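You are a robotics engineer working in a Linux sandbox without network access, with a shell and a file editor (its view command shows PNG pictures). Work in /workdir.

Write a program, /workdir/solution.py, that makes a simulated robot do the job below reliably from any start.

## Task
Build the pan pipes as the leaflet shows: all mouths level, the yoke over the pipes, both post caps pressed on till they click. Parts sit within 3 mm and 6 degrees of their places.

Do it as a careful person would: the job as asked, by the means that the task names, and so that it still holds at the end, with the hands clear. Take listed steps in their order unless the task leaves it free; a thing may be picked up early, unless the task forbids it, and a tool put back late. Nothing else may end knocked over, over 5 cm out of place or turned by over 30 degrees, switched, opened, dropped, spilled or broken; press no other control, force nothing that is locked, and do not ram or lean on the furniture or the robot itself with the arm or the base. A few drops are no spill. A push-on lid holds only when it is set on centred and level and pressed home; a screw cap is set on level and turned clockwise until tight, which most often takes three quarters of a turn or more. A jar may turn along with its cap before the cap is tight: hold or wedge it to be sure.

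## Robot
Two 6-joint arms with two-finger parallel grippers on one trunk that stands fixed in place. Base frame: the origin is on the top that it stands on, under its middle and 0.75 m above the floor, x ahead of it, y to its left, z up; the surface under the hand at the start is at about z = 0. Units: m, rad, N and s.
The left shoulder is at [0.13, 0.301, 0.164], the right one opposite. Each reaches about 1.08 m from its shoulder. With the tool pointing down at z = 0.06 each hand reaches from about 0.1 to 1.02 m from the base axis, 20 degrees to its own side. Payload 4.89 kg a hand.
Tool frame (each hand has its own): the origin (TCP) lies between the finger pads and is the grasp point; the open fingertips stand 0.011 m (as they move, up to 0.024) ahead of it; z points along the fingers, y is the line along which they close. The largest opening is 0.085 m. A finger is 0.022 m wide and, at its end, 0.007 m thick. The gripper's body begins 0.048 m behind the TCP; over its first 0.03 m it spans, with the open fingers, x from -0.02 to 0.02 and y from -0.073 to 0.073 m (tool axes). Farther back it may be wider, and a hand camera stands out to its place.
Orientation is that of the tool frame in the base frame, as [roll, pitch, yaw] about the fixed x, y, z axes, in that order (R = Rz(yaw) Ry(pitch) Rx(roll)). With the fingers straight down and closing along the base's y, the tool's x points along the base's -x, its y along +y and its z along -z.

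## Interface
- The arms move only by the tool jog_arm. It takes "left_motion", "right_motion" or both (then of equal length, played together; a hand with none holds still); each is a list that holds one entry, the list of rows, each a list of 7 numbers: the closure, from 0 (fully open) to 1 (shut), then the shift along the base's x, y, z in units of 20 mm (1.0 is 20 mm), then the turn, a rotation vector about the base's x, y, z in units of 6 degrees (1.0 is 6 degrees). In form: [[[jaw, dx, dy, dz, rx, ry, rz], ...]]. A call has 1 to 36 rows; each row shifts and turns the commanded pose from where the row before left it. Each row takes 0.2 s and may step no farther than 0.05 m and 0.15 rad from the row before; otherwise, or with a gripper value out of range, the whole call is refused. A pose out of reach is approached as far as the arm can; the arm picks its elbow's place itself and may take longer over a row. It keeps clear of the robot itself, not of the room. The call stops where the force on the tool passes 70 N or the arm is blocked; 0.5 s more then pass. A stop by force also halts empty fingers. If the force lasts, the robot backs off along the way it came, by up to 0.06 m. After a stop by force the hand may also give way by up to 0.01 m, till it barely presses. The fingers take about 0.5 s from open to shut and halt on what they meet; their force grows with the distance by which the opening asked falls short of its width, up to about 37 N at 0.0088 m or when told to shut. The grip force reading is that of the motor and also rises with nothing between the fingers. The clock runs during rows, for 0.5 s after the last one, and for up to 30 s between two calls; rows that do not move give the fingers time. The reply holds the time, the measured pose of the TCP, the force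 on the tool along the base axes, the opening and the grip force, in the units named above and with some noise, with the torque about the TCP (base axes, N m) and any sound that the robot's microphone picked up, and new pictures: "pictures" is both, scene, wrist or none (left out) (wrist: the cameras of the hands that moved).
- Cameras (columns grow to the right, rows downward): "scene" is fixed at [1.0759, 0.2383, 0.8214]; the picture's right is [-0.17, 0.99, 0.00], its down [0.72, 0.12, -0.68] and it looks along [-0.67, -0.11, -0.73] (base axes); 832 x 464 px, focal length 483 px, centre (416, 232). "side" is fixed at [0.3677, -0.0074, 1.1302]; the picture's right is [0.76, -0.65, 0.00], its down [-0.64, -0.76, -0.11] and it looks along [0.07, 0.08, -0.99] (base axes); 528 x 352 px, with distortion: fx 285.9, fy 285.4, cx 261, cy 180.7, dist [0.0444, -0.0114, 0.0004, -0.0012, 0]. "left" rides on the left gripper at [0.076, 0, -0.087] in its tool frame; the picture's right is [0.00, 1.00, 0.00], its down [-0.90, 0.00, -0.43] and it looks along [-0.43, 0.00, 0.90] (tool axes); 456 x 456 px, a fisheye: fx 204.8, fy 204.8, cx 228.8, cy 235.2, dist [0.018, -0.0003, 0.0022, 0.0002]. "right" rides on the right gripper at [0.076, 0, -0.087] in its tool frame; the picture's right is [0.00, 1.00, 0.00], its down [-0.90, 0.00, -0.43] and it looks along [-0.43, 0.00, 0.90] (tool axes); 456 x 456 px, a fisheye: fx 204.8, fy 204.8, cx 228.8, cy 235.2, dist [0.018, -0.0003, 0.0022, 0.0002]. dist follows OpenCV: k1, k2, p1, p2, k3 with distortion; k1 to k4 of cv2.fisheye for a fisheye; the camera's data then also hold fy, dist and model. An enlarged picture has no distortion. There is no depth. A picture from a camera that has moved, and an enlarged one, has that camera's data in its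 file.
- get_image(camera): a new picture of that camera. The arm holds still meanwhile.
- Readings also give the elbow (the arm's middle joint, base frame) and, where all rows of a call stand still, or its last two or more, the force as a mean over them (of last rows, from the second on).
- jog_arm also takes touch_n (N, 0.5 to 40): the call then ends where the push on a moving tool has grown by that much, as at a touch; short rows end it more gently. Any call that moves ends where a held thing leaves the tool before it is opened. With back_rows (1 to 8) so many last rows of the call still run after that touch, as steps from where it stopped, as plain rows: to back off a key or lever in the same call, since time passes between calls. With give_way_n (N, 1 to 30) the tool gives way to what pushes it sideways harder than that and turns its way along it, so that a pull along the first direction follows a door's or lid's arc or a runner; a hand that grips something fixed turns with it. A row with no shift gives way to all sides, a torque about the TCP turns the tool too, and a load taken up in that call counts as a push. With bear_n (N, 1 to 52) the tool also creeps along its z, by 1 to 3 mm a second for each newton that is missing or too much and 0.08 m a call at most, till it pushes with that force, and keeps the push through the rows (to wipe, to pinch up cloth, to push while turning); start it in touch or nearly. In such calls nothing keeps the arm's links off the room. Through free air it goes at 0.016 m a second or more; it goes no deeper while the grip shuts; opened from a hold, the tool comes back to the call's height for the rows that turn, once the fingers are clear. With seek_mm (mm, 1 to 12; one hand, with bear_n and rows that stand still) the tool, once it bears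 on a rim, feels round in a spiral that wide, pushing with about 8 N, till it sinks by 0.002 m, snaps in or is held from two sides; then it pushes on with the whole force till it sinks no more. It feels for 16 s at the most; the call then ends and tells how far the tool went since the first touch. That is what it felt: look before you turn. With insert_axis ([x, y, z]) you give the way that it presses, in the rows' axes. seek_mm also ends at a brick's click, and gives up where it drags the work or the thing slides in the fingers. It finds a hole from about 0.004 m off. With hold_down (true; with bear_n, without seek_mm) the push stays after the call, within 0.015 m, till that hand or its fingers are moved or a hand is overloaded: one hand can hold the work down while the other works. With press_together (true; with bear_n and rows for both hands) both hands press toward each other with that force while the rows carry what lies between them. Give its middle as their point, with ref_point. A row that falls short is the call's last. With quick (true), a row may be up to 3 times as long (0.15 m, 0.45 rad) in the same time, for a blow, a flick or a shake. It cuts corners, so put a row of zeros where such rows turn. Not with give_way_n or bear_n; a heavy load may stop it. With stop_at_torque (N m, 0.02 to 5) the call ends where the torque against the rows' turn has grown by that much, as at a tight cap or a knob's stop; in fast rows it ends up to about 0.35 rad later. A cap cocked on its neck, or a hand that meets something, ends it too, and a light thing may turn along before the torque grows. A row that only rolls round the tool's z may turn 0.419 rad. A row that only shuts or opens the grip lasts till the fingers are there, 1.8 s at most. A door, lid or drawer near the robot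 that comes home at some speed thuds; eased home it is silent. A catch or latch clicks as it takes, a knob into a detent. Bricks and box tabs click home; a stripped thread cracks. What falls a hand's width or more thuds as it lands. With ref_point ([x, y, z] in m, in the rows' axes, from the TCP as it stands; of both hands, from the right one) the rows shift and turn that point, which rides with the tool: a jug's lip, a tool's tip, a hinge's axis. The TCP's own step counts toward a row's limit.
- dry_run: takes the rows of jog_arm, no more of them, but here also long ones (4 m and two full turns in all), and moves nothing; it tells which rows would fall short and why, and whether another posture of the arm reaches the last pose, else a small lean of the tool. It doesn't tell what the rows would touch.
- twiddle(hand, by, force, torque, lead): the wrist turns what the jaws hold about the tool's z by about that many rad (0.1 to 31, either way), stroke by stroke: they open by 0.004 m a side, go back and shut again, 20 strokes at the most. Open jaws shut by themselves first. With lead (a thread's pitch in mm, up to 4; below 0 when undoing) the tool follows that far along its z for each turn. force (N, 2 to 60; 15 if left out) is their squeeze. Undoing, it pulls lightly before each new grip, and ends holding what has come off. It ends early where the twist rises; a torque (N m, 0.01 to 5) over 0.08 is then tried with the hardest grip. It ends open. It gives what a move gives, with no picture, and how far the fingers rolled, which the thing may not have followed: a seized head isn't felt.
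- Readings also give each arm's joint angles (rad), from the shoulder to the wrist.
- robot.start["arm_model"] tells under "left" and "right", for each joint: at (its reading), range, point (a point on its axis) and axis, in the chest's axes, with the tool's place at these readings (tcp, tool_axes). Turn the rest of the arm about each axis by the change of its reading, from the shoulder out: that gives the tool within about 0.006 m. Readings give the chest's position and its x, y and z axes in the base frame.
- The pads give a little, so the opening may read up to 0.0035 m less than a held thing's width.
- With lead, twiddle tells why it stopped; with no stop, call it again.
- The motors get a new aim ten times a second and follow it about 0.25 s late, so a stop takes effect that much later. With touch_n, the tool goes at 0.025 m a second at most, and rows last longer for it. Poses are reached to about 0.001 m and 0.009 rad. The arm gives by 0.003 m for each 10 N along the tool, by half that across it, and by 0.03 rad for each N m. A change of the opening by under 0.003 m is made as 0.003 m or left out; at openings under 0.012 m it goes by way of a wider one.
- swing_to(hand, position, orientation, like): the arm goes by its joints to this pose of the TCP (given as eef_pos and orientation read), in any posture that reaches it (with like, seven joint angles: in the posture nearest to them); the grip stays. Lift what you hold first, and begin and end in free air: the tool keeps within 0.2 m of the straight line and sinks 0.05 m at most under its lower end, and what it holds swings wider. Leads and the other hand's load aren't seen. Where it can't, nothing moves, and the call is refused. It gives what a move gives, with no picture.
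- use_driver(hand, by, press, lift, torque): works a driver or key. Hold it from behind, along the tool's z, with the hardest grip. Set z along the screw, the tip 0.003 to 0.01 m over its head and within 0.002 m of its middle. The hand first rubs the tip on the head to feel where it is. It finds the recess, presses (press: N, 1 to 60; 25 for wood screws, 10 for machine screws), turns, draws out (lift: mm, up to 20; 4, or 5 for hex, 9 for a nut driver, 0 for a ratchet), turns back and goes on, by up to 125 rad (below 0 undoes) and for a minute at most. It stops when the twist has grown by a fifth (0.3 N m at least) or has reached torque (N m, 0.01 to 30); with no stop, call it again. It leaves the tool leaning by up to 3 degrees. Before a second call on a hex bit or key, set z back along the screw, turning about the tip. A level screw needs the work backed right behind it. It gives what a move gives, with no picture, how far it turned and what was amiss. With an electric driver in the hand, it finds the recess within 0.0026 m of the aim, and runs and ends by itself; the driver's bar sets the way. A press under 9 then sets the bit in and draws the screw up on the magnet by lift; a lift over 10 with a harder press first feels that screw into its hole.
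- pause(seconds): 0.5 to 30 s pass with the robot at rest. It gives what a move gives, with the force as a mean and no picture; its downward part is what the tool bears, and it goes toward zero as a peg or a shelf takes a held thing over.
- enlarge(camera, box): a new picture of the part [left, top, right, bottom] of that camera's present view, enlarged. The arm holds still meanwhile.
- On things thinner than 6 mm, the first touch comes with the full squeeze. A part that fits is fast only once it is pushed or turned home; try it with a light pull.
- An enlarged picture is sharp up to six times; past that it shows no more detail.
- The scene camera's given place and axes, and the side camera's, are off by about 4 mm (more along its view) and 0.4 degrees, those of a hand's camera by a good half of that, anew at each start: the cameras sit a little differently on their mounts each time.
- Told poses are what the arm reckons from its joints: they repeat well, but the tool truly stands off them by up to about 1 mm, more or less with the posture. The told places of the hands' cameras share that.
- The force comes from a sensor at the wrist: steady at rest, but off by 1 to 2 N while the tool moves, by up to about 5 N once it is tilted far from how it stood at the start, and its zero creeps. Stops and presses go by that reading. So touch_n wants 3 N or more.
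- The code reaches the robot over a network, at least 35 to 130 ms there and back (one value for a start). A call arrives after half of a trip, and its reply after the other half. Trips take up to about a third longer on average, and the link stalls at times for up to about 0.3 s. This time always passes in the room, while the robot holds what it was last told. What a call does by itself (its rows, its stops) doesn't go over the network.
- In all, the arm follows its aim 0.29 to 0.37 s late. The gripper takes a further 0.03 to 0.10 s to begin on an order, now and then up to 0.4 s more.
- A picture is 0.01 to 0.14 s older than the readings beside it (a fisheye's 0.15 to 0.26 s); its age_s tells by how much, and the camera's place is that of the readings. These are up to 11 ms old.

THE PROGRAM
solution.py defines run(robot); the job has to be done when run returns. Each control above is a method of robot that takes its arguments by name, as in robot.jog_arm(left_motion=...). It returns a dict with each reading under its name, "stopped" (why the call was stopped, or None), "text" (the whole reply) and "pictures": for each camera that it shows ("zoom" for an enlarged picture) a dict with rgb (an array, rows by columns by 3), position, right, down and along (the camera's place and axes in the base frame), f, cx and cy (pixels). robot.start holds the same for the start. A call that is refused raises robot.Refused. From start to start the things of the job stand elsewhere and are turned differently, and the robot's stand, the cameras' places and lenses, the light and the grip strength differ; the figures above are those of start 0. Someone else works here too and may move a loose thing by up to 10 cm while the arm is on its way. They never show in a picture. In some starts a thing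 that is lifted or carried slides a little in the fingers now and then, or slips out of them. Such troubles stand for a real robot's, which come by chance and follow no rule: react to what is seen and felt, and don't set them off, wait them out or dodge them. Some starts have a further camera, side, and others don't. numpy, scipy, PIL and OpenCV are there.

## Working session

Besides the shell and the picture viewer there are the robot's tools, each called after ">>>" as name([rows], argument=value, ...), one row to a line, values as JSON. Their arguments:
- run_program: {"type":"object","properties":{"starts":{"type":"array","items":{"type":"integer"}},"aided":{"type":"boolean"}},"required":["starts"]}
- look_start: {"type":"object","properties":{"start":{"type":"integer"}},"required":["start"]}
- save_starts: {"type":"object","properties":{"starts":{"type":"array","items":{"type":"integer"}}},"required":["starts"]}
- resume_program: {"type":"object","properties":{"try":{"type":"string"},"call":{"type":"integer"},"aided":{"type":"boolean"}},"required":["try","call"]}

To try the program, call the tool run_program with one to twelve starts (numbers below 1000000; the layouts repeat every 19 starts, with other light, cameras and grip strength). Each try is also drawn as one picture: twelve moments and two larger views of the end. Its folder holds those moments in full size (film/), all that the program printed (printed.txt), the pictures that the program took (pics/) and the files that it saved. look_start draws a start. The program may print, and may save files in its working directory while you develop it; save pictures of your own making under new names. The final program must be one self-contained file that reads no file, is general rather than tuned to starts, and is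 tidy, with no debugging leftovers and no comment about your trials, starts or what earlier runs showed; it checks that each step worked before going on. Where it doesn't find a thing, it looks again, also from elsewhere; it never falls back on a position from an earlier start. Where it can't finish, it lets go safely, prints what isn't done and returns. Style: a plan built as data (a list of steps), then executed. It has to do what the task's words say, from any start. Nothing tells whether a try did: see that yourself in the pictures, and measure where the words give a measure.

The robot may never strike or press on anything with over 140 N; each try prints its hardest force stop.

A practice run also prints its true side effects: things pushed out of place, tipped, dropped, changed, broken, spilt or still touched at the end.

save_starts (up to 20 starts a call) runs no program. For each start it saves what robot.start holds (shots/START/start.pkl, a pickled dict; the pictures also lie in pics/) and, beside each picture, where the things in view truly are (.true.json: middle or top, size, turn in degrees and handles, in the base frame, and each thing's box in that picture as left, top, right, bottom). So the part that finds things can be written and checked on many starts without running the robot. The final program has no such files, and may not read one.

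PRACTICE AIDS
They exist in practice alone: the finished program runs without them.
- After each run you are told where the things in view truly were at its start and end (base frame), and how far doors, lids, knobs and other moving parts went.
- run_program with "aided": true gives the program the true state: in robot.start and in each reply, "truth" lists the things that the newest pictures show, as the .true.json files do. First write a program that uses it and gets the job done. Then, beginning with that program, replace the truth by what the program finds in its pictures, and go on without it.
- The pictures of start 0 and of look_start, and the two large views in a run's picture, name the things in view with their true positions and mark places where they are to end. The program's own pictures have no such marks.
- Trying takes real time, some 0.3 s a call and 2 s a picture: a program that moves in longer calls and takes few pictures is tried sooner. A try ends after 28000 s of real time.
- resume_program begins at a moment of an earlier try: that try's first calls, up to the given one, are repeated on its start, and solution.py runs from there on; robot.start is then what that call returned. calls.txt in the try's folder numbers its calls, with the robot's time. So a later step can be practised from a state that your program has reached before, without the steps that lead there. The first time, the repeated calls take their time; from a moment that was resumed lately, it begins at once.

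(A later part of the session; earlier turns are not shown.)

```bash
cd /workdir && sed -n 340,645p src/f_job.py
```

```text
            raise Trouble(f"the {part.name} is out of reach")

    def make_out(self, cap):
        """Examines one golden spot after another, till one turns out to be a cap."""
        while cap.pose is not None:
            self.examine(cap)
            if cap.pose is not None or not self.glints:
                return
            cap.pose = self.glints.pop(0)

    def pick(self, part, wanted):
        arm = self.arm
        if self.disturbed and isinstance(part, Cap):
            self.make_out(part)
        if part.pose is None:
            raise Trouble(f"the {part.name} is not to be seen")
        if part.askew:
            wanted = part.toward_foot()
        if not self.straddle(part, wanted, floor_at(self.board, part.middle)):
            self.straddle_at_edge(part, wanted)
        self.note_stand(part)
        arm.set_opening(0)
        part.handled = True
        print(" width", arm.width, arm.read("grip_force"), arm.read("contact_force"))  # dev
        if not -0.003 < arm.width - part.WIDTH < 0.003 + 0.003 * part.askew:
            raise Trouble(f"the {part.name} is not in the fingers")
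        arm.holding, self.held, self.grip = True, part, arm.pose.inverse() * part.pose

    def take(self, part, wanted):
        """Gets the part into the hand from above; one that can't be taken so is first put in the open."""
        for _ in range(5):
            if self.held is None:
                self.pick(part, wanted)
            if np.pi - self.grip.lean < part.MOST_TILT and not part.askew:
                return
            self.set_down()
        raise Trouble(f"the {part.name} could not be stood up")

    def carried(self):
        return self.arm.pose * self.grip

    def measure_held(self):
        """Finds how the part sits in the fingers; it may have sunk or swung there."""
        arm, part, expected = self.arm, self.held, self.carried()
        outlines, best = part.look_in_hand(arm, expected), (0.0, None)
        for sink, swing in itertools.product(part.SINKS, part.SWINGS):
            start = arm.pose * Pose(R=turn([0, swing, 0])) * self.grip
            fitted, share = fit_pose(start.shifted(-UP * sink), outlines, part.DOUBT_IN_HAND, (0.005, 0.003, 0.002, 0.001, 0.0007))
            if share > best[0] + 0.03:
                best = share, fitted
            if share > 0.72:
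                break
        share, fitted = best
        fitted = fitted or expected  # dev
        change = expected.inverse() * fitted  # dev
        self.count = getattr(self, "count", 0) + 1  # dev
        pickle.dump(({id(o.view): o.view.picture for o in outlines(fitted)}, fitted.p, fitted.R, arm.lens.error, arm.lens.gain, part.name), open(f"held{self.count}.pkl", "wb"))  # dev
        print(" held", self.count, change.p * 1000, turn_of(change.R) * 1000, (change(part.foot) - part.foot) * 1000, round(share, 2), arm.width, sink, swing)  # dev
        if share < 0.45:
            raise Trouble(f"the {part.name} can't be made out in the fingers")
        self.grip = arm.pose.inverse() * fitted

    def release(self, pose, opening, rise):
        self.held.pose, self.held = pose, None
        self.arm.set_opening(opening)
        self.arm.move(self.arm.aim.shifted(UP * rise))

    def confirm(self, part):
        """Looks whether the part sits in its place; else it counts as loose and lost from sight."""
        part.pose = self.home(part)
        part.fitted = part.spot(self.arm, 0.006) is not None
        part.pose = None
        return part.fitted

    def release_home(self, opening, rise):
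        part = self.held
        self.release(self.home(part), opening, rise)
        if not self.confirm(part):
            raise Trouble(f"the {part.name} does not sit in its place")

    def look_again(self, part):
        """Looks from two sides whether a part that has left the hand is in its place, or stuck above it."""
        arm, home, views = self.arm, self.home(part), []
        top = home(part.body[part.body[:, 2] > -0.001])
        for aside in (-0.05, 0.05):
            arm.travel(arm.camera_over(home((0, aside, 0)), 0.3, self.outward(1)), 0.3)
            views.append(arm.zoom(np.vstack([top, top + UP * 0.02]), 0.012))
        keep(f"again{arm.readings['time']:.0f}", views)  # dev
        part.pose = part.caught(views, home)
        part.fitted = part.pose is not None and np.linalg.norm(part.pose(part.body) - home(part.body), axis=1).max() < 0.003

    def line_up(self, top, heading, yaw=None):
        """Brings the carried part's top to the place, making up for the arm's own small miss."""
        arm = self.arm
        arm.move(tool_for(self.grip, top, heading, yaw))
        for _ in range(2):
            miss = (top + self.held.foot - self.carried()(self.held.foot)) * [1, 1, 0]
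            print(" miss", miss * 1000)  # dev
            if np.linalg.norm(miss) < 0.0006:
                break
            arm.move(arm.aim.shifted(miss))

    def is_down(self, height):
        return self.carried().p[2] < height + 0.0045

    def lower(self, height):
        """Lets the carried part down till its top is at the height, or till it touches something."""
        arm, way = self.arm, self.carried().p[2] - height
        if way > 0.0015:
            arm.follow(arm.path([arm.aim.shifted(-UP * (way + 0.001))], 0.003), touch_n=3)
            print(" lower", self.carried().p * 1000, arm.read("contact_force"), arm.read("wrist_torque") * 100)  # dev

    def stir_down(self, height):
        """Lowers the carried part to the height, stirring it in ever wider circles where it catches."""
        arm, line = self.arm, self.arm.aim
        self.lower(height)
        for radius in (0.001, 0.0015, 0.002):
            if not self.is_down(height):
                start = Pose([*line.p[:2], arm.aim.p[2]], line.R)
                arm.follow([start.shifted(d) for d in np.tile(ring(radius, n=6), (2, 1))] + [start],
                           bear_n=3, insert_axis=[0, 0, -1])
                print(" stir", self.carried().p * 1000, arm.read("contact_force"))  # dev
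                self.lower(height)

    def twist_down(self, height, **options):
        """Bears on the carried part and twists it to and fro, till its top is at the height or it sinks no more."""
        arm, axes, before = self.arm, self.arm.aim.R, np.inf
        while height + 0.0015 < self.carried().p[2] < before - 0.002:
            before = self.carried().p[2]
            arm.follow([Pose(arm.aim.p, turn(UP * angle) @ axes) for angle in np.tile(TWIST, 3)],
                       bear_n=4, insert_axis=[0, 0, -1], **options)
            print(" after", self.carried()(self.held.foot) * 1000, round((self.carried().p[2] - height) * 1000, 1), arm.read("contact_force"), round(np.degrees(self.carried().lean), 1))  # dev

    def free_place(self, points, standing):
        """The tool pose that stands or lays the carried part on the nearest place where it can be taken well again.

        Returns it with the pose that the part will have, or None.
        """
        arm, part, obstacles = self.arm, self.held, cKDTree(points)
        tilt = max(tilt_of(leaning(0, 0 if standing else np.pi / 2) @ self.grip.R.T), part.LEAST_TILT)
        if part.pose.lean > 3:
            tilt = part.LEAST_TILT  # turned as far as may be, a part that stood on its head drops on its side
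        places = Grid(self.board, BOARD_HALF - 0.03, 0.02).points.reshape(-1, 3)
        places = places[np.linalg.norm(places - arm.base, axis=1) > 0.29]
        cramp = np.maximum(0.05 - cKDTree(points[:, :2]).query(places[:, :2])[0], 0)
        headings = np.r_[heading_of(arm.pose.R), np.radians(np.arange(30, 350, 30))]
        costs = (np.linalg.norm(places - arm.pose.p, axis=1) + 20 * cramp)[:, None] + 0.1 * abs(headings - headings[0])

        def roomy(tool):
            return (tool(hand_points(part.GAPE))[:, 2].min() > BOARD_TOP - 0.006 * (not standing)
                    and self.overhang(tool, part.GAPE) < 0.008 and clearance(tool, part.GAPE, points) > 0.01)

        for i, k in zip(*np.unravel_index(np.argsort(costs, None), costs.shape)):
            axes = tool_axes(headings[k], tilt)
            body = (Pose(R=axes) * self.grip)(part.body)
            goal = Pose(places[i] - [*body.mean(0)[:2], body[:, 2].min() - BOARD_TOP], axes)
            rest = goal * self.grip
            if (obstacles.query(rest(part.body))[0].min() < 0.015 or not roomy(goal)
                    or not all(floor_at(self.board, end) for end in (rest.p, rest(part.foot)))):
                continue
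            part.pose = Pose.flat([*rest(part.foot)[:2], BOARD_TOP + part.height], rest.yaw) if standing else rest
            again = part.grasps(BOARD_TOP, *((headings[k], 0) if standing else (part.toward_foot(), np.pi / 4)))[0]
            if roomy(again) and all(self.attainable(tool, obstacles, self.cruise()) for tool in (again, goal)):
                return goal, part.pose
        return None

    def set_down(self):
        """Puts the carried part on the board, carrying it as low as may be."""
        arm, part, points = self.arm, self.held, self.obstacles(self.held)
        found = (can_stand(self.grip.R) and self.free_place(points, True)) or (
            isinstance(part, RoundPart) and self.free_place(points, False))
        if not found:
            raise Trouble(f"there is no free place for the {part.name}")
        obstacles, (goal, rest) = cKDTree(points), found

        def roomy(tool):
            angles = arm.solve(tool)
            return (angles is not None and obstacles.query(arm.links(angles))[0].min() > WRIST_RADIUS
                    and clearance(tool, part.WIDTH, points) > 0.008 and self.overhang(tool, part.WIDTH) < 0.015
                    and obstacles.query((tool * self.grip)(part.body))[0].min() > 0.008)

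        for height in (*np.arange(goal.p[2] + 0.03, self.cruise(), 0.03), self.cruise()):
            way = arm.arch(goal, height)
            if all(map(roomy, arm.route(*way[:2], 0.015, 0.1, sweep=True))) and not arm.objection(*way):
                break
        print(" set down", rest.p * 1000, np.degrees([rest.lean, heading_of(goal.R), tilt_of(goal.R)]), height)  # dev
        arm.travel(goal.shifted(UP * 0.02), height)
        arm.follow(arm.path([goal.shifted(-UP * 0.005)], 0.002), touch_n=4)
        print(" down", (arm.pose.p - goal.p) * 1000, arm.read("contact_force"))  # dev
        self.release(rest, part.GAPE, 0.04)
        if part.askew and isinstance(part, Pipe):
            self.examine(part)

    # -- building

    def fit_pipe(self, index):
        arm, pipe, heading = self.arm, self.pipes[index], self.outward(1)
        if pipe.fitted:
            return
        self.take(pipe, heading)
        height = self.cruise()
        arm.travel(tool_for(self.grip, self.home(pipe).p + UP * (pipe.height + 0.015), heading), height)
        self.measure_held()
        for aside in ASIDES @ tool_axes(heading).T:
            home = self.home(pipe).p
            arm.move(tool_for(self.grip, [*home[:2], self.carried().p[2]], heading),
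                     tool_for(self.grip, home + UP * (SOCKET_DEPTH + 0.02), heading), step=0.02, touch_n=8)
            self.measure_held()
            self.sight_frame(list(range(index + 1, 9))[:3], [1] * (index > 5))
            self.line_up(self.home(pipe).p + aside + UP * (SOCKET_DEPTH + 0.002), heading)
            self.twist_down(MOUTH_LEVEL)
            if self.is_down(MOUTH_LEVEL):
                return self.release_home(0.03, 0.055)
        raise Trouble(f"the {pipe.name} did not go in")

    def fit_yoke(self):
        arm, yoke = self.arm, self.yoke
        if yoke.fitted:
            return
        self.take(yoke, self.outward(1))
        end = min(ENDS, key=lambda end: abs(self.outward(end) - heading_of(arm.pose.R)))
        heading, over_pipes = self.outward(end), np.array([0, 0, MOUTH_LEVEL + YOKE_THICK + 0.003])
        arm.move(arm.aim.shifted(UP * 0.04))
        self.measure_held()
        beside = np.array([0, 0.035 * np.sign(self.frame.inverse()(arm.pose.p)[1]), 0.012])
        arm.travel(tool_for(self.grip, self.frame(over_pipes + beside), heading, self.frame.yaw), SAFE_HEIGHT)
        self.sight_frame([], [end])
        arm.move(tool_for(self.grip, self.frame(over_pipes + UP * 0.012), heading, self.frame.yaw))
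        self.measure_held()
        self.line_up(self.frame(over_pipes), heading, self.frame.yaw)
        self.stir_down(yoke.place.p[2])
        if not self.is_down(yoke.place.p[2]):
            raise Trouble("the yoke did not go over the pipes")
        self.release_home(yoke.GAPE, 0.07)

    def fit_cap(self, end):
        arm, cap, heading = self.arm, self.caps[end], self.outward(end)
        if cap.fitted:
            return
        self.take(cap, heading)
        over_pin, height, clicks = PIN_TOP + CAP_HEIGHT + 0.002, cap.place.p[2], arm.clicks
        for aside in ASIDES @ tool_axes(heading).T:
            arm.travel(tool_for(self.grip, [*self.home(cap).p[:2], over_pin + 0.02], heading), SAFE_HEIGHT)
            self.measure_held()
            self.sight_frame([], [end])
            self.line_up([*self.home(cap).p[:2], over_pin] + aside, heading)
            self.lower(height)
            self.twist_down(height, give_way_n=1.5)
            if self.is_down(height):
                print(" seated", (self.carried().p - self.home(cap).p) * 1000, arm.read("contact_force"))  # dev
                cap.clicked = arm.clicks > clicks
                return self.release_home(cap.GAPE, 0.03)
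        raise Trouble("the cap did not go onto its post")

    def press_cap(self, end):
        """Presses on the cap with the shut fingertips, ever harder, till it clicks or has sunk by the click's way."""
        arm, cap = self.arm, self.caps[end]
        self.fit_cap(end)
        if cap.clicked:
            return
        above = Pose(self.home(cap).p + UP * (FINGERTIP + 0.03), tool_axes(self.outward(end)))
        arm.jaw, clicks, heights = 1.0, arm.clicks, []
        arm.travel(above, SAFE_HEIGHT)
        arm.move(above.shifted(-UP * 0.022))
        for force in (10, 25, 38, 52, 10):
            arm.follow([arm.aim] * 8, bear_n=force)
            heights.append(arm.pose.p[2])
            print(" press", force, (arm.pose.p - UP * FINGERTIP - self.home(cap).p) * 1000, arm.read("contact_force"))  # dev
            if arm.clicks > clicks:
                break
        cap.clicked = arm.clicks > clicks or heights[0] - heights[-1] > 0.0009
        arm.move(above)
        arm.set_opening(cap.GAPE)
        if not (self.confirm(cap) and cap.clicked):
            raise Trouble("the cap did not click")

    def withdraw(self):
        """Lifts the empty hand well clear of the work."""
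        self.arm.rise(SAFE_HEIGHT + 0.06)
        self.arm.set_opening(OPENING)

    # -- when a step fails

    def recover(self):
        """Backs out upward and looks the whole board over again."""
        arm, self.disturbed = self.arm, True
        if not arm.holding:
            self.held = None
            arm.set_opening(max(arm.width, 0.03))
        arm.rise(self.cruise())
        if self.held is None:
            arm.jaw = 0.0
        if self.arm.lens.calibrated:
            self.locate_kit()

    def let_go(self):
        """Puts what is carried on the board, or else on what lies under it, and lifts the hand clear."""
        arm = self.arm
        try:
            if arm.holding:
                self.set_down()
        except Trouble:
            if arm.holding:
                arm.follow(arm.path([Pose([*arm.aim.p[:2], FINGERTIP], arm.aim.R)], 0.005), touch_n=4)
                self.release(self.carried(), self.held.GAPE, 0.04)
        self.withdraw()
```

```bash
cd /workdir && cat src/e_parts.py
```

```text
# ---------------------------------------------------------------- the parts' shapes

TILTS = np.radians([0, 15, 22, 30, 38, 45])
SKIM = BOARD_TOP - 0.0015


def block(low, high, spacing=0.005):
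    """Points that fill a box."""
    axes = [np.linspace(a, b, 2 + int(abs(b - a) / spacing)) for a, b in zip(low, high)]
    return np.stack(np.meshgrid(*axes), -1).reshape(-1, 3)


def column(radius, low, high, centre=(0, 0, 0)):
    return lathe([(radius, z) for z in np.linspace(low, high, 2 + int((high - low) / 0.005))], centre, 12)


def frame_body():
    steps = [block((x - PITCH / 2, -STEP_HALF, 0), (x + PITCH / 2, STEP_HALF, z)) for x, _, z in RIMS]
    posts = [column(POST_RADIUS, 0, PIN_TOP, (x, 0, 0)) for x in (-POST_X, POST_X)]
    return np.vstack([block((*-FRAME_HALF, 0), (*FRAME_HALF, FRAME_PLATE)), *steps, *posts])


def over_steps(points, eye):
    """Which points of the frame no higher step hides from the eye (frame axes)."""
    rays = points[:, None] + np.linspace(0.002, 0.12, 60)[:, None] * unit(eye - points)[:, None]
    step = np.round(rays[..., 0] / PITCH).astype(int) + 4
    inside = (step >= 0) & (step < 9) & (abs(rays[..., 1]) < STEP_HALF + 0.001)
    return ~(inside & (rays[..., 2] < RIMS[np.clip(step, 0, 8), 2] + 0.001)).any(1)


def hole_outlines(view, pose, layer, middle, radius, depth):
    """What shows of a hole's bottom: the parts of its upper and lower edge that lie within the other."""
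    eye, ends = pose.inverse()(view.camera.p), (middle, middle - UP * depth)
    edges = [loop(view, pose, layer, ring(radius, end), hole=True) for end in ends]
    return [edge.only(np.linalg.norm(at_height(eye, edge.points, other[2]) - other, axis=1) < radius - 0.0003)
            for edge, other in zip(edges, ends[::-1])]


def socket_outline(view, frame, index):
    rim = loop(view, frame, "light", ring(SOCKET_RADIUS, RIMS[index]), hole=True)
    return rim.only(over_steps(rim.points, frame.inverse()(view.camera.p)))


def pin_outline(view, frame, end, yoked):
    profile = [(PIN_RADIUS, SHOULDER + 0.001 + yoked * 0.004), (PIN_RADIUS, PIN_TOP - 0.0007), (PIN_RADIUS - 0.0007, PIN_TOP)]
    return silhouette(view, frame, "gold", lathe(profile, (end * POST_X, 0, 0), 24), 0.0005)


def mouth_outline(view, pose, middle=(0, 0, 0)):
    return loop(view, pose, "light", ring(BORE_RADIUS, middle), hole=True)


class Part:
    """A part of the kit, with its place in the frame's axes and its pose while it is not fitted there.

    WIDTH is what the fingers close on, GAPE how far they open, BITE how far down they take it.
    The hand may tilt by MOST_TILT to fit the part, and down to LEAST_TILT to set it on the board.
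    At first it rests in its STAND; once it has been handled, it may be in its place or have fallen over.
    In the fingers it may have slid by one of the SINKS and SWINGS; over its place it may stick at one
    of the RISES and PITCHES.
    """

    MOST_TILT, LEAST_TILT, STAND = 0.9, -1.0, np.zeros((0, 3))

    def __init__(self, name, height, place):
        self.name, self.height, self.foot, self.place = name, height, -UP * height, Pose(place)
        self.pose, self.handled, self.fitted = None, False, False

    @property
    def middle(self):
        return self.pose(self.foot / 2)

    @property
    def askew(self):
        return False

    def headings(self):
        return np.radians(np.arange(15, 350, 7.5))

    def approaches(self):
        """The ways to take the part, as (cost, heading, tilt)."""
        return [(0.5 * (tilt > 0) + tilt, heading, tilt) for heading in self.headings() for tilt in TILTS]

    def grasps(self, floor, heading, tilt):
        """The tool poses that take the part from that side, the best first."""
        asides = (0, 0.003, -0.003, 0.006, -0.006)
        if tilt:
            asides = sorted((0.005, 0.007, 0.009), key=lambda aside: abs(aside - 0.015 * tilt))
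        return [fingertips_at(self.pose.p - UP * self.BITE, floor, heading, tilt, aside)
                for aside in ([0.011] if floor == SKIM else asides)]

    def caught(self, views, home):
        """The pose at which the views show the part in its place or stuck above it; None if they don't."""
        fits = [fit_pose(home.nudged(np.array([0, 0, rise, 0, pitch, 0])),
                         lambda pose: [edge for view in views for edge in self.marks(view, pose)],
                         [0.002, 0.002, 0.003, 0, 0.02 * (len(self.PITCHES) > 1), 0], (0.002, 0.001, 0.0007))
                for rise in self.RISES for pitch in self.PITCHES]
        pose, share = max(fits, key=lambda fit: fit[1])
        print("  caught", self.name, (pose.p - home.p) * 1000, round(np.degrees(pose.lean), 1), round(share, 2))  # dev
        return pose if share > self.LEAST_SHARE else None


def can_stand(grip):
    """Whether the wrist can turn a part upright that has these axes in the tool's."""
    return grip[2, 2] < -0.57 and abs(grip[1, 2]) < 0.15


class RoundPart(Part):
    """A part that may fall over. It is then taken at a slant, from which a turn of the wrist stands it up.

    SHARES tell how far from its top it may be taken then, SIDES from which sides.
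    """

    @property
    def askew(self):
        return self.pose.lean > 0.06

    def toward_foot(self):
        return np.arctan2(-self.pose.R[1, 2], -self.pose.R[0, 2]) % (2 * np.pi)

    def approaches(self):
        if not self.askew:
            return super().approaches()
        ways = []
        for side, tilt in itertools.product(np.radians(self.SIDES), [*TILTS, np.radians(52)]):
            heading = (self.toward_foot() + side) % (2 * np.pi)
            grip = tool_axes(heading, tilt).T @ self.pose.R
            from_underneath = side == 0 and tilt > self.pose.lean
            if grip[2, 2] < 0.8 and not from_underneath:
                cost = 0.2 * max(tilt, np.arccos(-grip[2, 2])) if can_stand(grip) else 0.4 + tilt
                ways.append((cost + 0.3 * abs(np.sin(2 * side)), heading, tilt))
        return ways

    def grasps(self, floor, heading, tilt):
        if not self.askew:
            return super().grasps(floor, heading, tilt)
        return [fingertips_at(self.pose(self.foot * share) - UP * depth, floor, heading, tilt, 0.014 * tilt)
                for share in self.SHARES for depth in (0.006, 0.004)]

    def contours(self, views, obstacles=None):
        """The part's contours in the views, as a function of its pose, without what the obstacles hide."""
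        def outlines(pose):
            edges = [silhouette(view, pose, self.LAYER, self.shape) for view in views]
            return edges if obstacles is None else [
                edge.only(in_sight(edge.view.camera.p, pose(edge.points), obstacles)) for edge in edges]

        return outlines

    def spot(self, arm, reach):
        if not self.askew:
            return self.spot_standing(arm, reach)
        view = arm.zoom(self.pose([(0, 0, 0), self.foot]), 0.02)
        _, share = fit_pose(self.pose, self.contours([view]), [0.0005] * 3 + [0] * 3, (0.002, 0.001), snug=0.001)
        print("  lying", round(share, 2))  # dev
        return self.pose if share > 0.25 else None


class Pipe(RoundPart):
    WIDTH, GAPE, BITE, MOST_TILT = 2 * PIPE_RADIUS, 0.038, 0.036, 0.1
    LAYER, SHARES, SIDES = "gold", (0.45, 0.35, 0.55, 0.25, 0.65, 0.15, 0.75, 0.85), (0, 180)
    DOUBT_IN_HAND = [0.0003, 0.0003, 0.003, 0.03, 0.03, 0]
    SINKS, SWINGS = (0, 0.006, 0.012, 0.018, -0.006), (0, 0.05, -0.05, 0.1, -0.1, 0.15, -0.15)
    RISES, PITCHES, LEAST_SHARE = np.arange(0, 0.022, 0.004), (0,), 0.75
    STAND = block((-HOLDER_HALF, -HOLDER_HALF, 0), (HOLDER_HALF, HOLDER_HALF, HOLDER_TOP))

    def __init__(self, index):
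        super().__init__(f"{NOTES[index]} pipe", LENGTHS[index], (SOCKET_X[index], 0, MOUTH_LEVEL))
        self.body = column(PIPE_RADIUS, -self.height, 0)
        self.shape = lathe([(PIPE_RADIUS - 0.001, -self.height), (PIPE_RADIUS, 0.001 - self.height), (PIPE_RADIUS, 0)])

    def marks(self, view, pose):
        return [mouth_outline(view, pose)]

    def spot_standing(self, arm, reach):
        view = arm.zoom(self.pose.p, reach + 0.01)
        seen = spot_mouth(view, self.pose.p, reach)
        if seen is None or abs(seen[2] - self.pose.p[2]) > max(0.004, 0.4 * reach):
            return None
        return Pose(seen if abs(seen[2] - self.pose.p[2]) > 0.002 else at_height(view.camera.p, seen, self.pose.p[2]))

    def band(self, views, obstacles, pose):
        """How plainly the views show the colour band that is near the mouth."""
        steps = []
        for view in views:
            axis = pose(-UP * (np.array([0.006, 0.018, 0.031])[:, None] + np.linspace(-0.002, 0.002, 5))[..., None])
            across = np.cross(pose.R[:, 2], view.camera.p - pose.p)
            skin = axis + PIPE_RADIUS * unit(np.cross(across, pose.R[:, 2]))
            if in_sight(view.camera.p, skin[:, 2], obstacles).all():
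                colours = np.array([view.sample(name, view.project(skin)).mean(1) for name in ("red", "gold")])
                steps.append(np.linalg.norm(np.diff(colours), axis=0).min())
        return np.median(steps or 0.02)

    def attitude(self, views, obstacles):
        """The fallen pipe's pose in these views, and the share of its contours that they bear out."""
        pose, share = fit_pose(self.pose, self.contours(views, obstacles), [0.01, 0.01, 0.01, 0.1, 0.1, 0],
                               (0.012, 0.008, 0.005, 0.003, 0.002, 0.001), snug=0.0007)
        ends = [posed(pose(self.foot / 2), leaning(np.arctan2(z[1], z[0]), np.arccos(z[2])), self.height)
                for z in (pose.R[:, 2], -pose.R[:, 2])]
        print("  attitude", pose(self.foot / 2) * 1000, np.degrees(pose.lean), round(share, 2), [round(float(self.band(views, obstacles, e)), 3) for e in ends])  # dev
        return max(ends, key=lambda end: self.band(views, obstacles, end)), share

    def look_in_hand(self, arm, pose):
        top, bottom = arm.zoom(pose.p, 0.018), arm.zoom(pose([self.foot, self.foot + UP * 0.03]), 0.035)

        def outlines(pose):
            side = silhouette(bottom, pose, self.LAYER, self.shape)
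            return [mouth_outline(top, pose), side.only(side.points[:, 2] < 0.04 - self.height)]

        return outlines


class Yoke(Part):
    WIDTH, GAPE, BITE = 2 * YOKE_HALF[1], 0.046, 0.018
    DOUBT_IN_HAND = [0.004, 0.001, 0.002, 0.001, 0.004, 0.01]
    SINKS, SWINGS = (0, 0.005), (0, 0.05, -0.05, 0.1, -0.1)
    RISES, PITCHES, LEAST_SHARE = (0, 0.004, 0.009, 0.017, 0.042), (0, 0.04, -0.04, 0.085, -0.085), 0.4
    STAND = np.vstack([block((x - 0.006, -0.022, 0), (x + 0.006, 0.022, YOKE_REST - YOKE_THICK)) for x in (-0.095, 0.095)])

    def __init__(self):
        super().__init__("yoke", YOKE_THICK, (0, 0, SHOULDER + YOKE_THICK))
        self.body = block((*-YOKE_HALF, -YOKE_THICK), (*YOKE_HALF, 0))

    def headings(self):
        return (self.pose.yaw + np.array([0, np.pi])) % (2 * np.pi)

    def marks(self, view, pose):
        layer = "light red"
        holes = [(x, YOKE_HOLE) for x in SOCKET_X] + [(x, PIN_HOLE) for x in (-POST_X, POST_X)]
        return [silhouette(view, pose, layer, YOKE_CORNERS, 0.003)] + [
            edge for x, radius in holes for edge in hole_outlines(view, pose, layer, np.array([x, 0, 0]), radius, YOKE_THICK)]

    def look(self, arm, pose, margin):
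        """Outlines of the half that lies on the camera's side."""
        end = np.sign(pose.R[:, 0] @ arm.pose.R[:, 0])
        view = arm.zoom(pose([(end * 0.035, 0, 0), (end * YOKE_HALF[0], 0, 0)]), margin)
        return lambda pose: [edge.only(end * edge.points[:, 0] > 0.02) for edge in self.marks(view, pose)]

    def spot(self, arm, reach):
        outlines = self.look(arm, self.pose, reach + 0.007)
        reaches = [r for r in (0.006, 0.004, 0.002, 0.001, 0.0007) if r < reach / 2]
        pose, share = fit_pose(self.pose, outlines, [0.005, 0.005, 0.003, 0, 0.01, 0.03], reaches)
        print("  yoke", pose.p * 1000, np.degrees(pose.yaw), np.degrees(pose.lean), round(share, 2))  # dev
        return pose if share > 0.4 else None

    def look_in_hand(self, arm, pose):
        return self.look(arm, pose, 0.012)


class Cap(RoundPart):
    WIDTH, GAPE, BITE, MOST_TILT, LEAST_TILT = 2 * CAP_RADIUS, 0.032, 0.0125, 0.1, np.radians(-15)
    LAYER, SHARES, SIDES = "brass", (0.47,), np.arange(0, 360, 15)
    DOUBT_IN_HAND = [0.0007, 0.0007, 0.002, 0, 0, 0]
    SINKS, SWINGS = (0,), (0,)
    RISES, PITCHES, LEAST_SHARE = (0, 0.004, 0.008), (0,), 0.55

    def __init__(self, end):
        super().__init__("post cap", CAP_HEIGHT, (end * POST_X, 0, SHOULDER + YOKE_THICK + CAP_HEIGHT))
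        self.body, self.clicked = column(CAP_RADIUS, -CAP_HEIGHT, 0), False
        self.shape = lathe([(CAP_RADIUS, -CAP_HEIGHT), (CAP_RADIUS, -0.0055), (0.0077, -0.0035), (0.0069, -0.0019),
                            (0.0057, -0.0008), (0.004, -0.0003), (0.001, 0)])

    def marks(self, view, pose):
        return [silhouette(view, pose, self.LAYER, self.shape)]

    def search(self, views, pose, reach):
        """The level shift of the pose, within reach, at which the cap's contour shows best, and how well."""
        shifts, scores = Grid(Pose(), (reach, reach), 0.0005).points.reshape(-1, 1, 3), []
        for edge in self.contours(views)(pose):
            view, pixels = edge.view, edge.view.project(pose(edge.points) + shifts)
            step = edge.normals * 0.0006 * view.focal / np.linalg.norm(pose.p - view.camera.p)
            falls = view.sample(self.LAYER, pixels - step) - view.sample(self.LAYER, pixels + step)
            scores.append(np.clip(falls / 0.1, 0, 1).mean(1))
        scores = np.mean(scores, 0)
        return pose.shifted(shifts[scores.argmax(), 0]), scores.max()

    def spot_standing(self, arm, reach):
        view = arm.zoom(self.pose([(0, 0, 0), self.foot]), reach + 0.014)
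        rough, score = self.search([view], self.pose, reach)
        pose, share = fit_pose(rough, self.contours([view]), [0.001, 0.001, 0, 0, 0, 0], (0.001, 0.0007), snug=0.0006)
        print("  cap", pose.p * 1000, round(score, 2), round(share, 2))  # dev
        return pose if share > 0.5 and score > 0.65 else None

    def attitude(self, views, obstacles):
        """The pose, on either end or lying any way round, that fits these views best, and the share that they bear out."""
        fits, ways = [], [(0, 0), (0, 180)] + [(yaw, 90) for yaw in range(0, 360, 15)]
        for yaw, lean in ways:
            rough, _ = self.search(views, posed(self.middle, leaning(*np.radians([yaw, lean])), self.height), 0.006)
            doubt = [0.001, 0.001, 0.001, 0.1 * (lean == 90), 0, 0]
            fits.append(fit_pose(rough, self.contours(views, obstacles), doubt, (0.001, 0.0007), snug=0.0003))
        pose, share = max(fits, key=lambda fit: fit[1])
        core = ring(0.004, pose(self.foot / 2), 8)
        colour = np.median([view.sample(self.LAYER, view.project(core)) for view in views])
        print("  attitude", pose(self.foot / 2) * 1000, np.degrees(pose.lean), round(float(colour), 2), np.array([s for _, s in fits]) * 100 // 1)  # dev
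        return pose, share * (colour > 0.22)

    def look_in_hand(self, arm, pose):
        view = arm.zoom(pose([(0, 0, 0), self.foot]), 0.018)

        def outlines(pose):
            edge = silhouette(view, pose, self.LAYER, self.shape, 0.0005)
            between_pads = abs((pose(edge.points) - pose.p) @ arm.pose.R[:, 1]) < 0.0065
            return [edge.only(between_pads & (edge.points[:, 2] < 0.001 - CAP_HEIGHT))]

        return outlines


def spot_mouth(view, guess, reach):
    """Where the view shows a pipe's mouth near the guess; None if it doesn't."""
    places = Grid(Pose(guess), (reach, reach), 0.001).points.reshape(-1, 3) + UP * guess[2]
    scores = mouth_score([view], places, 0.0045)
    for _ in range(4):
        if scores.max() > 0.12:
            place = places[scores.argmax()]
            pose, share = fit_pose(Pose(place), lambda pose: [mouth_outline(view, pose)], [0.006, 0.006, 0.006, 0, 0, 0])
            print("  spot", (at_height(view.camera.p, pose.p, guess[2]) - guess) * 1000, round((pose.p - guess)[2] * 1000, 1), round(scores.max(), 2), round(share, 2))  # dev
            if share > 0.7 and abs(pose.p[2] - guess[2]) < 0.012:
                return pose.p
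            scores[np.linalg.norm(places - place, axis=1) < 0.004] = 0
    return None


def fingertips_at(point, floor, heading, tilt, aside):
    """The tool pose that has the point so far aside of the fingertips' middle, away from the camera.

    The fingertips' lower corners stay above the floor.
    """
    axes, height = tool_axes(heading, tilt), max(point[2], floor + 0.002 + (0.011 - aside) * np.sin(tilt))
    return Pose([*point[:2], height] - axes @ (-aside, 0, FINGERTIP), axes)


def tool_for(grip, top, heading, yaw=None):
    """The tool pose that holds a part upright with its top there; grip is the part's pose in tool axes."""
    spin = heading - heading_of(grip.R.T)
    if yaw is not None:
        spin = yaw + np.pi * np.round((spin - yaw) / np.pi)
    return Pose.flat(top, spin) * grip.inverse()


def hand_boxes(gape):
    """Boxes (low, high) round the hand, in tool axes, for fingers that stand so far apart."""
    half = gape / 2
    fingers = [((-wide, s * half, back), (wide, s * (half + thick), front)) for s in (-1, 1)
               for wide, thick, back, front in ((0.011, 0.008, 0.019, 0.023), (0.011, 0.015, -0.016, 0.019),
                                                (0.014, 0.033, -0.048, -0.014))]
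    rest = [((-0.02, -0.066, -0.085), (0.02, 0.066, -0.04)), ((-0.04, -0.04, -0.24), (0.04, 0.04, -0.07)),
            ((-0.054, -0.025, -0.118), (0.097, 0.025, -0.08))]
    return [(np.minimum(a, b), np.maximum(a, b)) for a, b in fingers + rest]


@functools.cache
def hand_points(gape):
    return np.vstack([block(low, high, 0.02) for low, high in hand_boxes(gape)])


def clearance(tool, gape, obstacles):
    """How near the hand comes to the obstacles' points, up to 0.03 m."""
    points = tool.inverse()(obstacles)
    points = points[(abs(points - (0.02, 0, -0.11)) < (0.11, 0.1, 0.17)).all(1)]
    return min(np.linalg.norm(np.maximum(np.maximum(low - points, points - high), 0), axis=1).min(initial=0.03)
               for low, high in hand_boxes(gape))
```

```bash
cd /workdir && ls runs/041_start118 runs/041_start118/pics | head -80; awk '/^STEP 6/{f=1} f' runs/041_start118/log.txt | cut -c1-220 | head -120
```

```text
runs/041_start118:
again515.pkl
again603.pkl
again685.pkl
calib.pkl
calls.txt
exam148.pkl
exam165.pkl
exam414.pkl
exam428.pkl
exam551.pkl
exam635.pkl
exam718.pkl
fall10.pkl
fall2.pkl
fall4.pkl
fall6.pkl
fall8.pkl
film
film.png
frame1.pkl
frame3.pkl
frame5.pkl
frame7.pkl
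frame9.pkl
held1.pkl
held2.pkl
held3.pkl
held4.pkl
held5.pkl
held6.pkl
held7.pkl
held8.pkl
log.txt
pics
printed.txt
solution.py
state0.pkl
state1.pkl
state2.pkl
state3.pkl
state4.pkl
state5.pkl
state6.pkl
survey1.pkl
survey10.pkl
survey2.pkl
survey3.pkl
survey4.pkl
survey5.pkl
survey6.pkl
survey7.pkl
survey8.pkl
survey9.pkl

runs/041_start118/pics:
000_left.json
000_left.png
000_right.json
000_right.png
000_scene.json
000_scene.png
000_side.json
000_side.png
005_left.json
005_left.png
008_left.json
008_left.png
010_left.json
010_left.png
013_left.json
013_left.png
015_left.json
015_left.png
018_left.json
018_left.png
020_left.json
020_left.png
025_zoom.json
025_zoom.png
STEP 6 set in the sol pipe 318.9
Trying to set in the sol pipe: the sol pipe is not to be seen.
find frame [360.7 110.5   0. ] -89.62368354296714 0.13337773
frame [360.  110.2   0. ] -90.01382041232878 0.83
find yoke [215.6 110.9  28.1] -90.19958541325002 0.051758508993547905 0.078522496 0.5834348355663824
mouths [[324.9 388.1 403.3 311.1]
 [389.6 308.7 332.1 362.9]
 [ 95.1  99.7  86.1 102. ]
 [ 24.3  24.2  24.2  23.1]]
fallen [305.3 324.2  62.2] [0. 0.] 0.53 352
  attitude [305.  326.3  64.5] 6.207510865357233 0.42 [0.28, 0.012]
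fallen [303.2 312.2  58. ] [0.4 5.7] 0.41 238
  attitude [301.1 315.9  68.4] 12.31492438795668 0.27 [0.02, 0.022]
caps [(0.24, array([ 200.4, -142.5,   24. ])), (0.2, array([161.2, 347.2,  24. ])), (0.14, array([295.4, 306.1,  24. ])), (0.13, array([317.2, 336.3,  24. ])), (0.11, array([ 303.1, -253.9,   24. ])), (0.11, array([ 312.
glints [array([ 198.2, -144.9,   24. ]), array([158.1, 347.1,  24. ]), array([295.6, 308.2,  24. ]), array([313.4, 334.6,  24. ]), array([ 302.3, -249.2,   24. ])]
 grasp sol pipe 90 0 0.3 9.0 38.0
  lying 0.73
  lying 0.52
 width 0.0157 38.5 [ 0.  -0.3  0.6]
 set down [447.5 261.1 128.4] [ 0.  90.3 -6.5] 0.16482230075399598
 down [-0.1  0.2 -4.3] [ 0.1 -0.4  0.7]
 grasp sol pipe 270 0 0.13 9.0 38.0
Trying to set in the sol pipe: the sol pipe is not where it was.
find frame [360.7 110.5   0. ] -89.62368354296714 0.13324666
frame [359.8 110.1   0. ] -89.99334127289104 0.82
  caught sol pipe [-0.6  0.5  8.3] 0.0 0.2
find yoke [215.3 111.   27.9] -90.09116647182108 0.3186692984469254 0.079948366 0.5552855407047388
mouths [[403.4 308.8 310.8 393.2]
 [315.5 -93.8 397.5 334.8]
 [111.2  77.8 102.7  77.8]
 [ 25.6  25.   22.7  20.8]]
fallen [ 621.9 -378.8  119. ] [114.3  63.1] 0.57 271
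caps [(0.26, array([ 200.4, -142.5,   24. ])), (0.23, array([161.2, 347.2,  24. ])), (0.11, array([ 303.1, -249.9,   24. ])), (0.11, array([ 314.9, -223.8,   24. ])), (0.11, array([449.7, 263.1,  24. ])), (0.1, array([38
glints [array([ 198.7, -144.6,   24. ]), array([157.5, 347.4,  24. ]), array([ 302.5, -250.7,   24. ]), array([ 314.6, -226. ,   24. ]), array([451.6, 267.5,  24. ])]
Trying to set in the sol pipe: the sol pipe is not to be seen.
find frame [360.7 110.5   0. ] -89.62368354296714 0.13368216
frame [359.8 110.2   0. ] -89.94339755298482 0.84
  caught sol pipe [-0.4 -1.   8.9] 0.0 0.17
find yoke [215.7 110.6  28. ] -90.09651139653174 0.16472374099724946 0.07672807 0.5301204819277109
mouths [[404.  308. ]
 [329.4 -82.5]
 [ 84.2  77.3]
 [ 24.1  20.1]]
fallen [ 586.6 -378.7  131.3] [120.1  49. ] 0.43 208
caps [(0.23, array([ 200.4, -142.5,   24. ])), (0.21, array([161.2, 347.2,  24. ])), (0.11, array([ 314.9, -223.8,   24. ])), (0.11, array([449.7, 263.1,  24. ])), (0.11, array([ 303.1, -253.9,   24. ])), (0.1, array([ 3
glints [array([ 198.2, -145. ,   24. ]), array([157.4, 346.9,  24. ]), array([ 314. , -227.6,   24. ]), array([452.3, 266.2,  24. ]), array([ 302.6, -253.8,   24. ])]
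Trying to set in the sol pipe: the sol pipe is not to be seen.
find frame [360.7 110.5   0. ] -89.62368354296714 0.13309121
frame [359.9 110.3   0. ] -89.98228160621487 0.89
  caught sol pipe [-0.7  0.5  8.1] 0.0 0.16
find yoke [215.9 110.4  28.8] -90.02875853171632 0.415810616293099 0.07629363 0.5920096852300242
mouths [[403.3 308. ]
 [330.1 -84.5]
 [ 99.2  76.4]
 [ 23.8  21.4]]
fallen [ 645.8 -419.7   95.6] [112.2  60.9] 0.39 187
caps [(0.24, array([ 200.4, -142.5,   24. ])), (0.22, array([161.2, 347.2,  24. ])), (0.12, array([ 299.3, -283.9,   24. ])), (0.11, array([ 312.9, -223.8,   24. ])), (0.11, array([ 303.1, -251.9,   24. ])), (0.1, array(
glints [array([ 198.7, -145. ,   24. ]), array([158.9, 347.5,  24. ]), array([ 299.7, -285.4,   24. ]), array([ 313.4, -228.2,   24. ]), array([ 302.7, -255.5,   24. ])]
Trying to set in the sol pipe: the sol pipe is not to be seen.
GAVE UP
```

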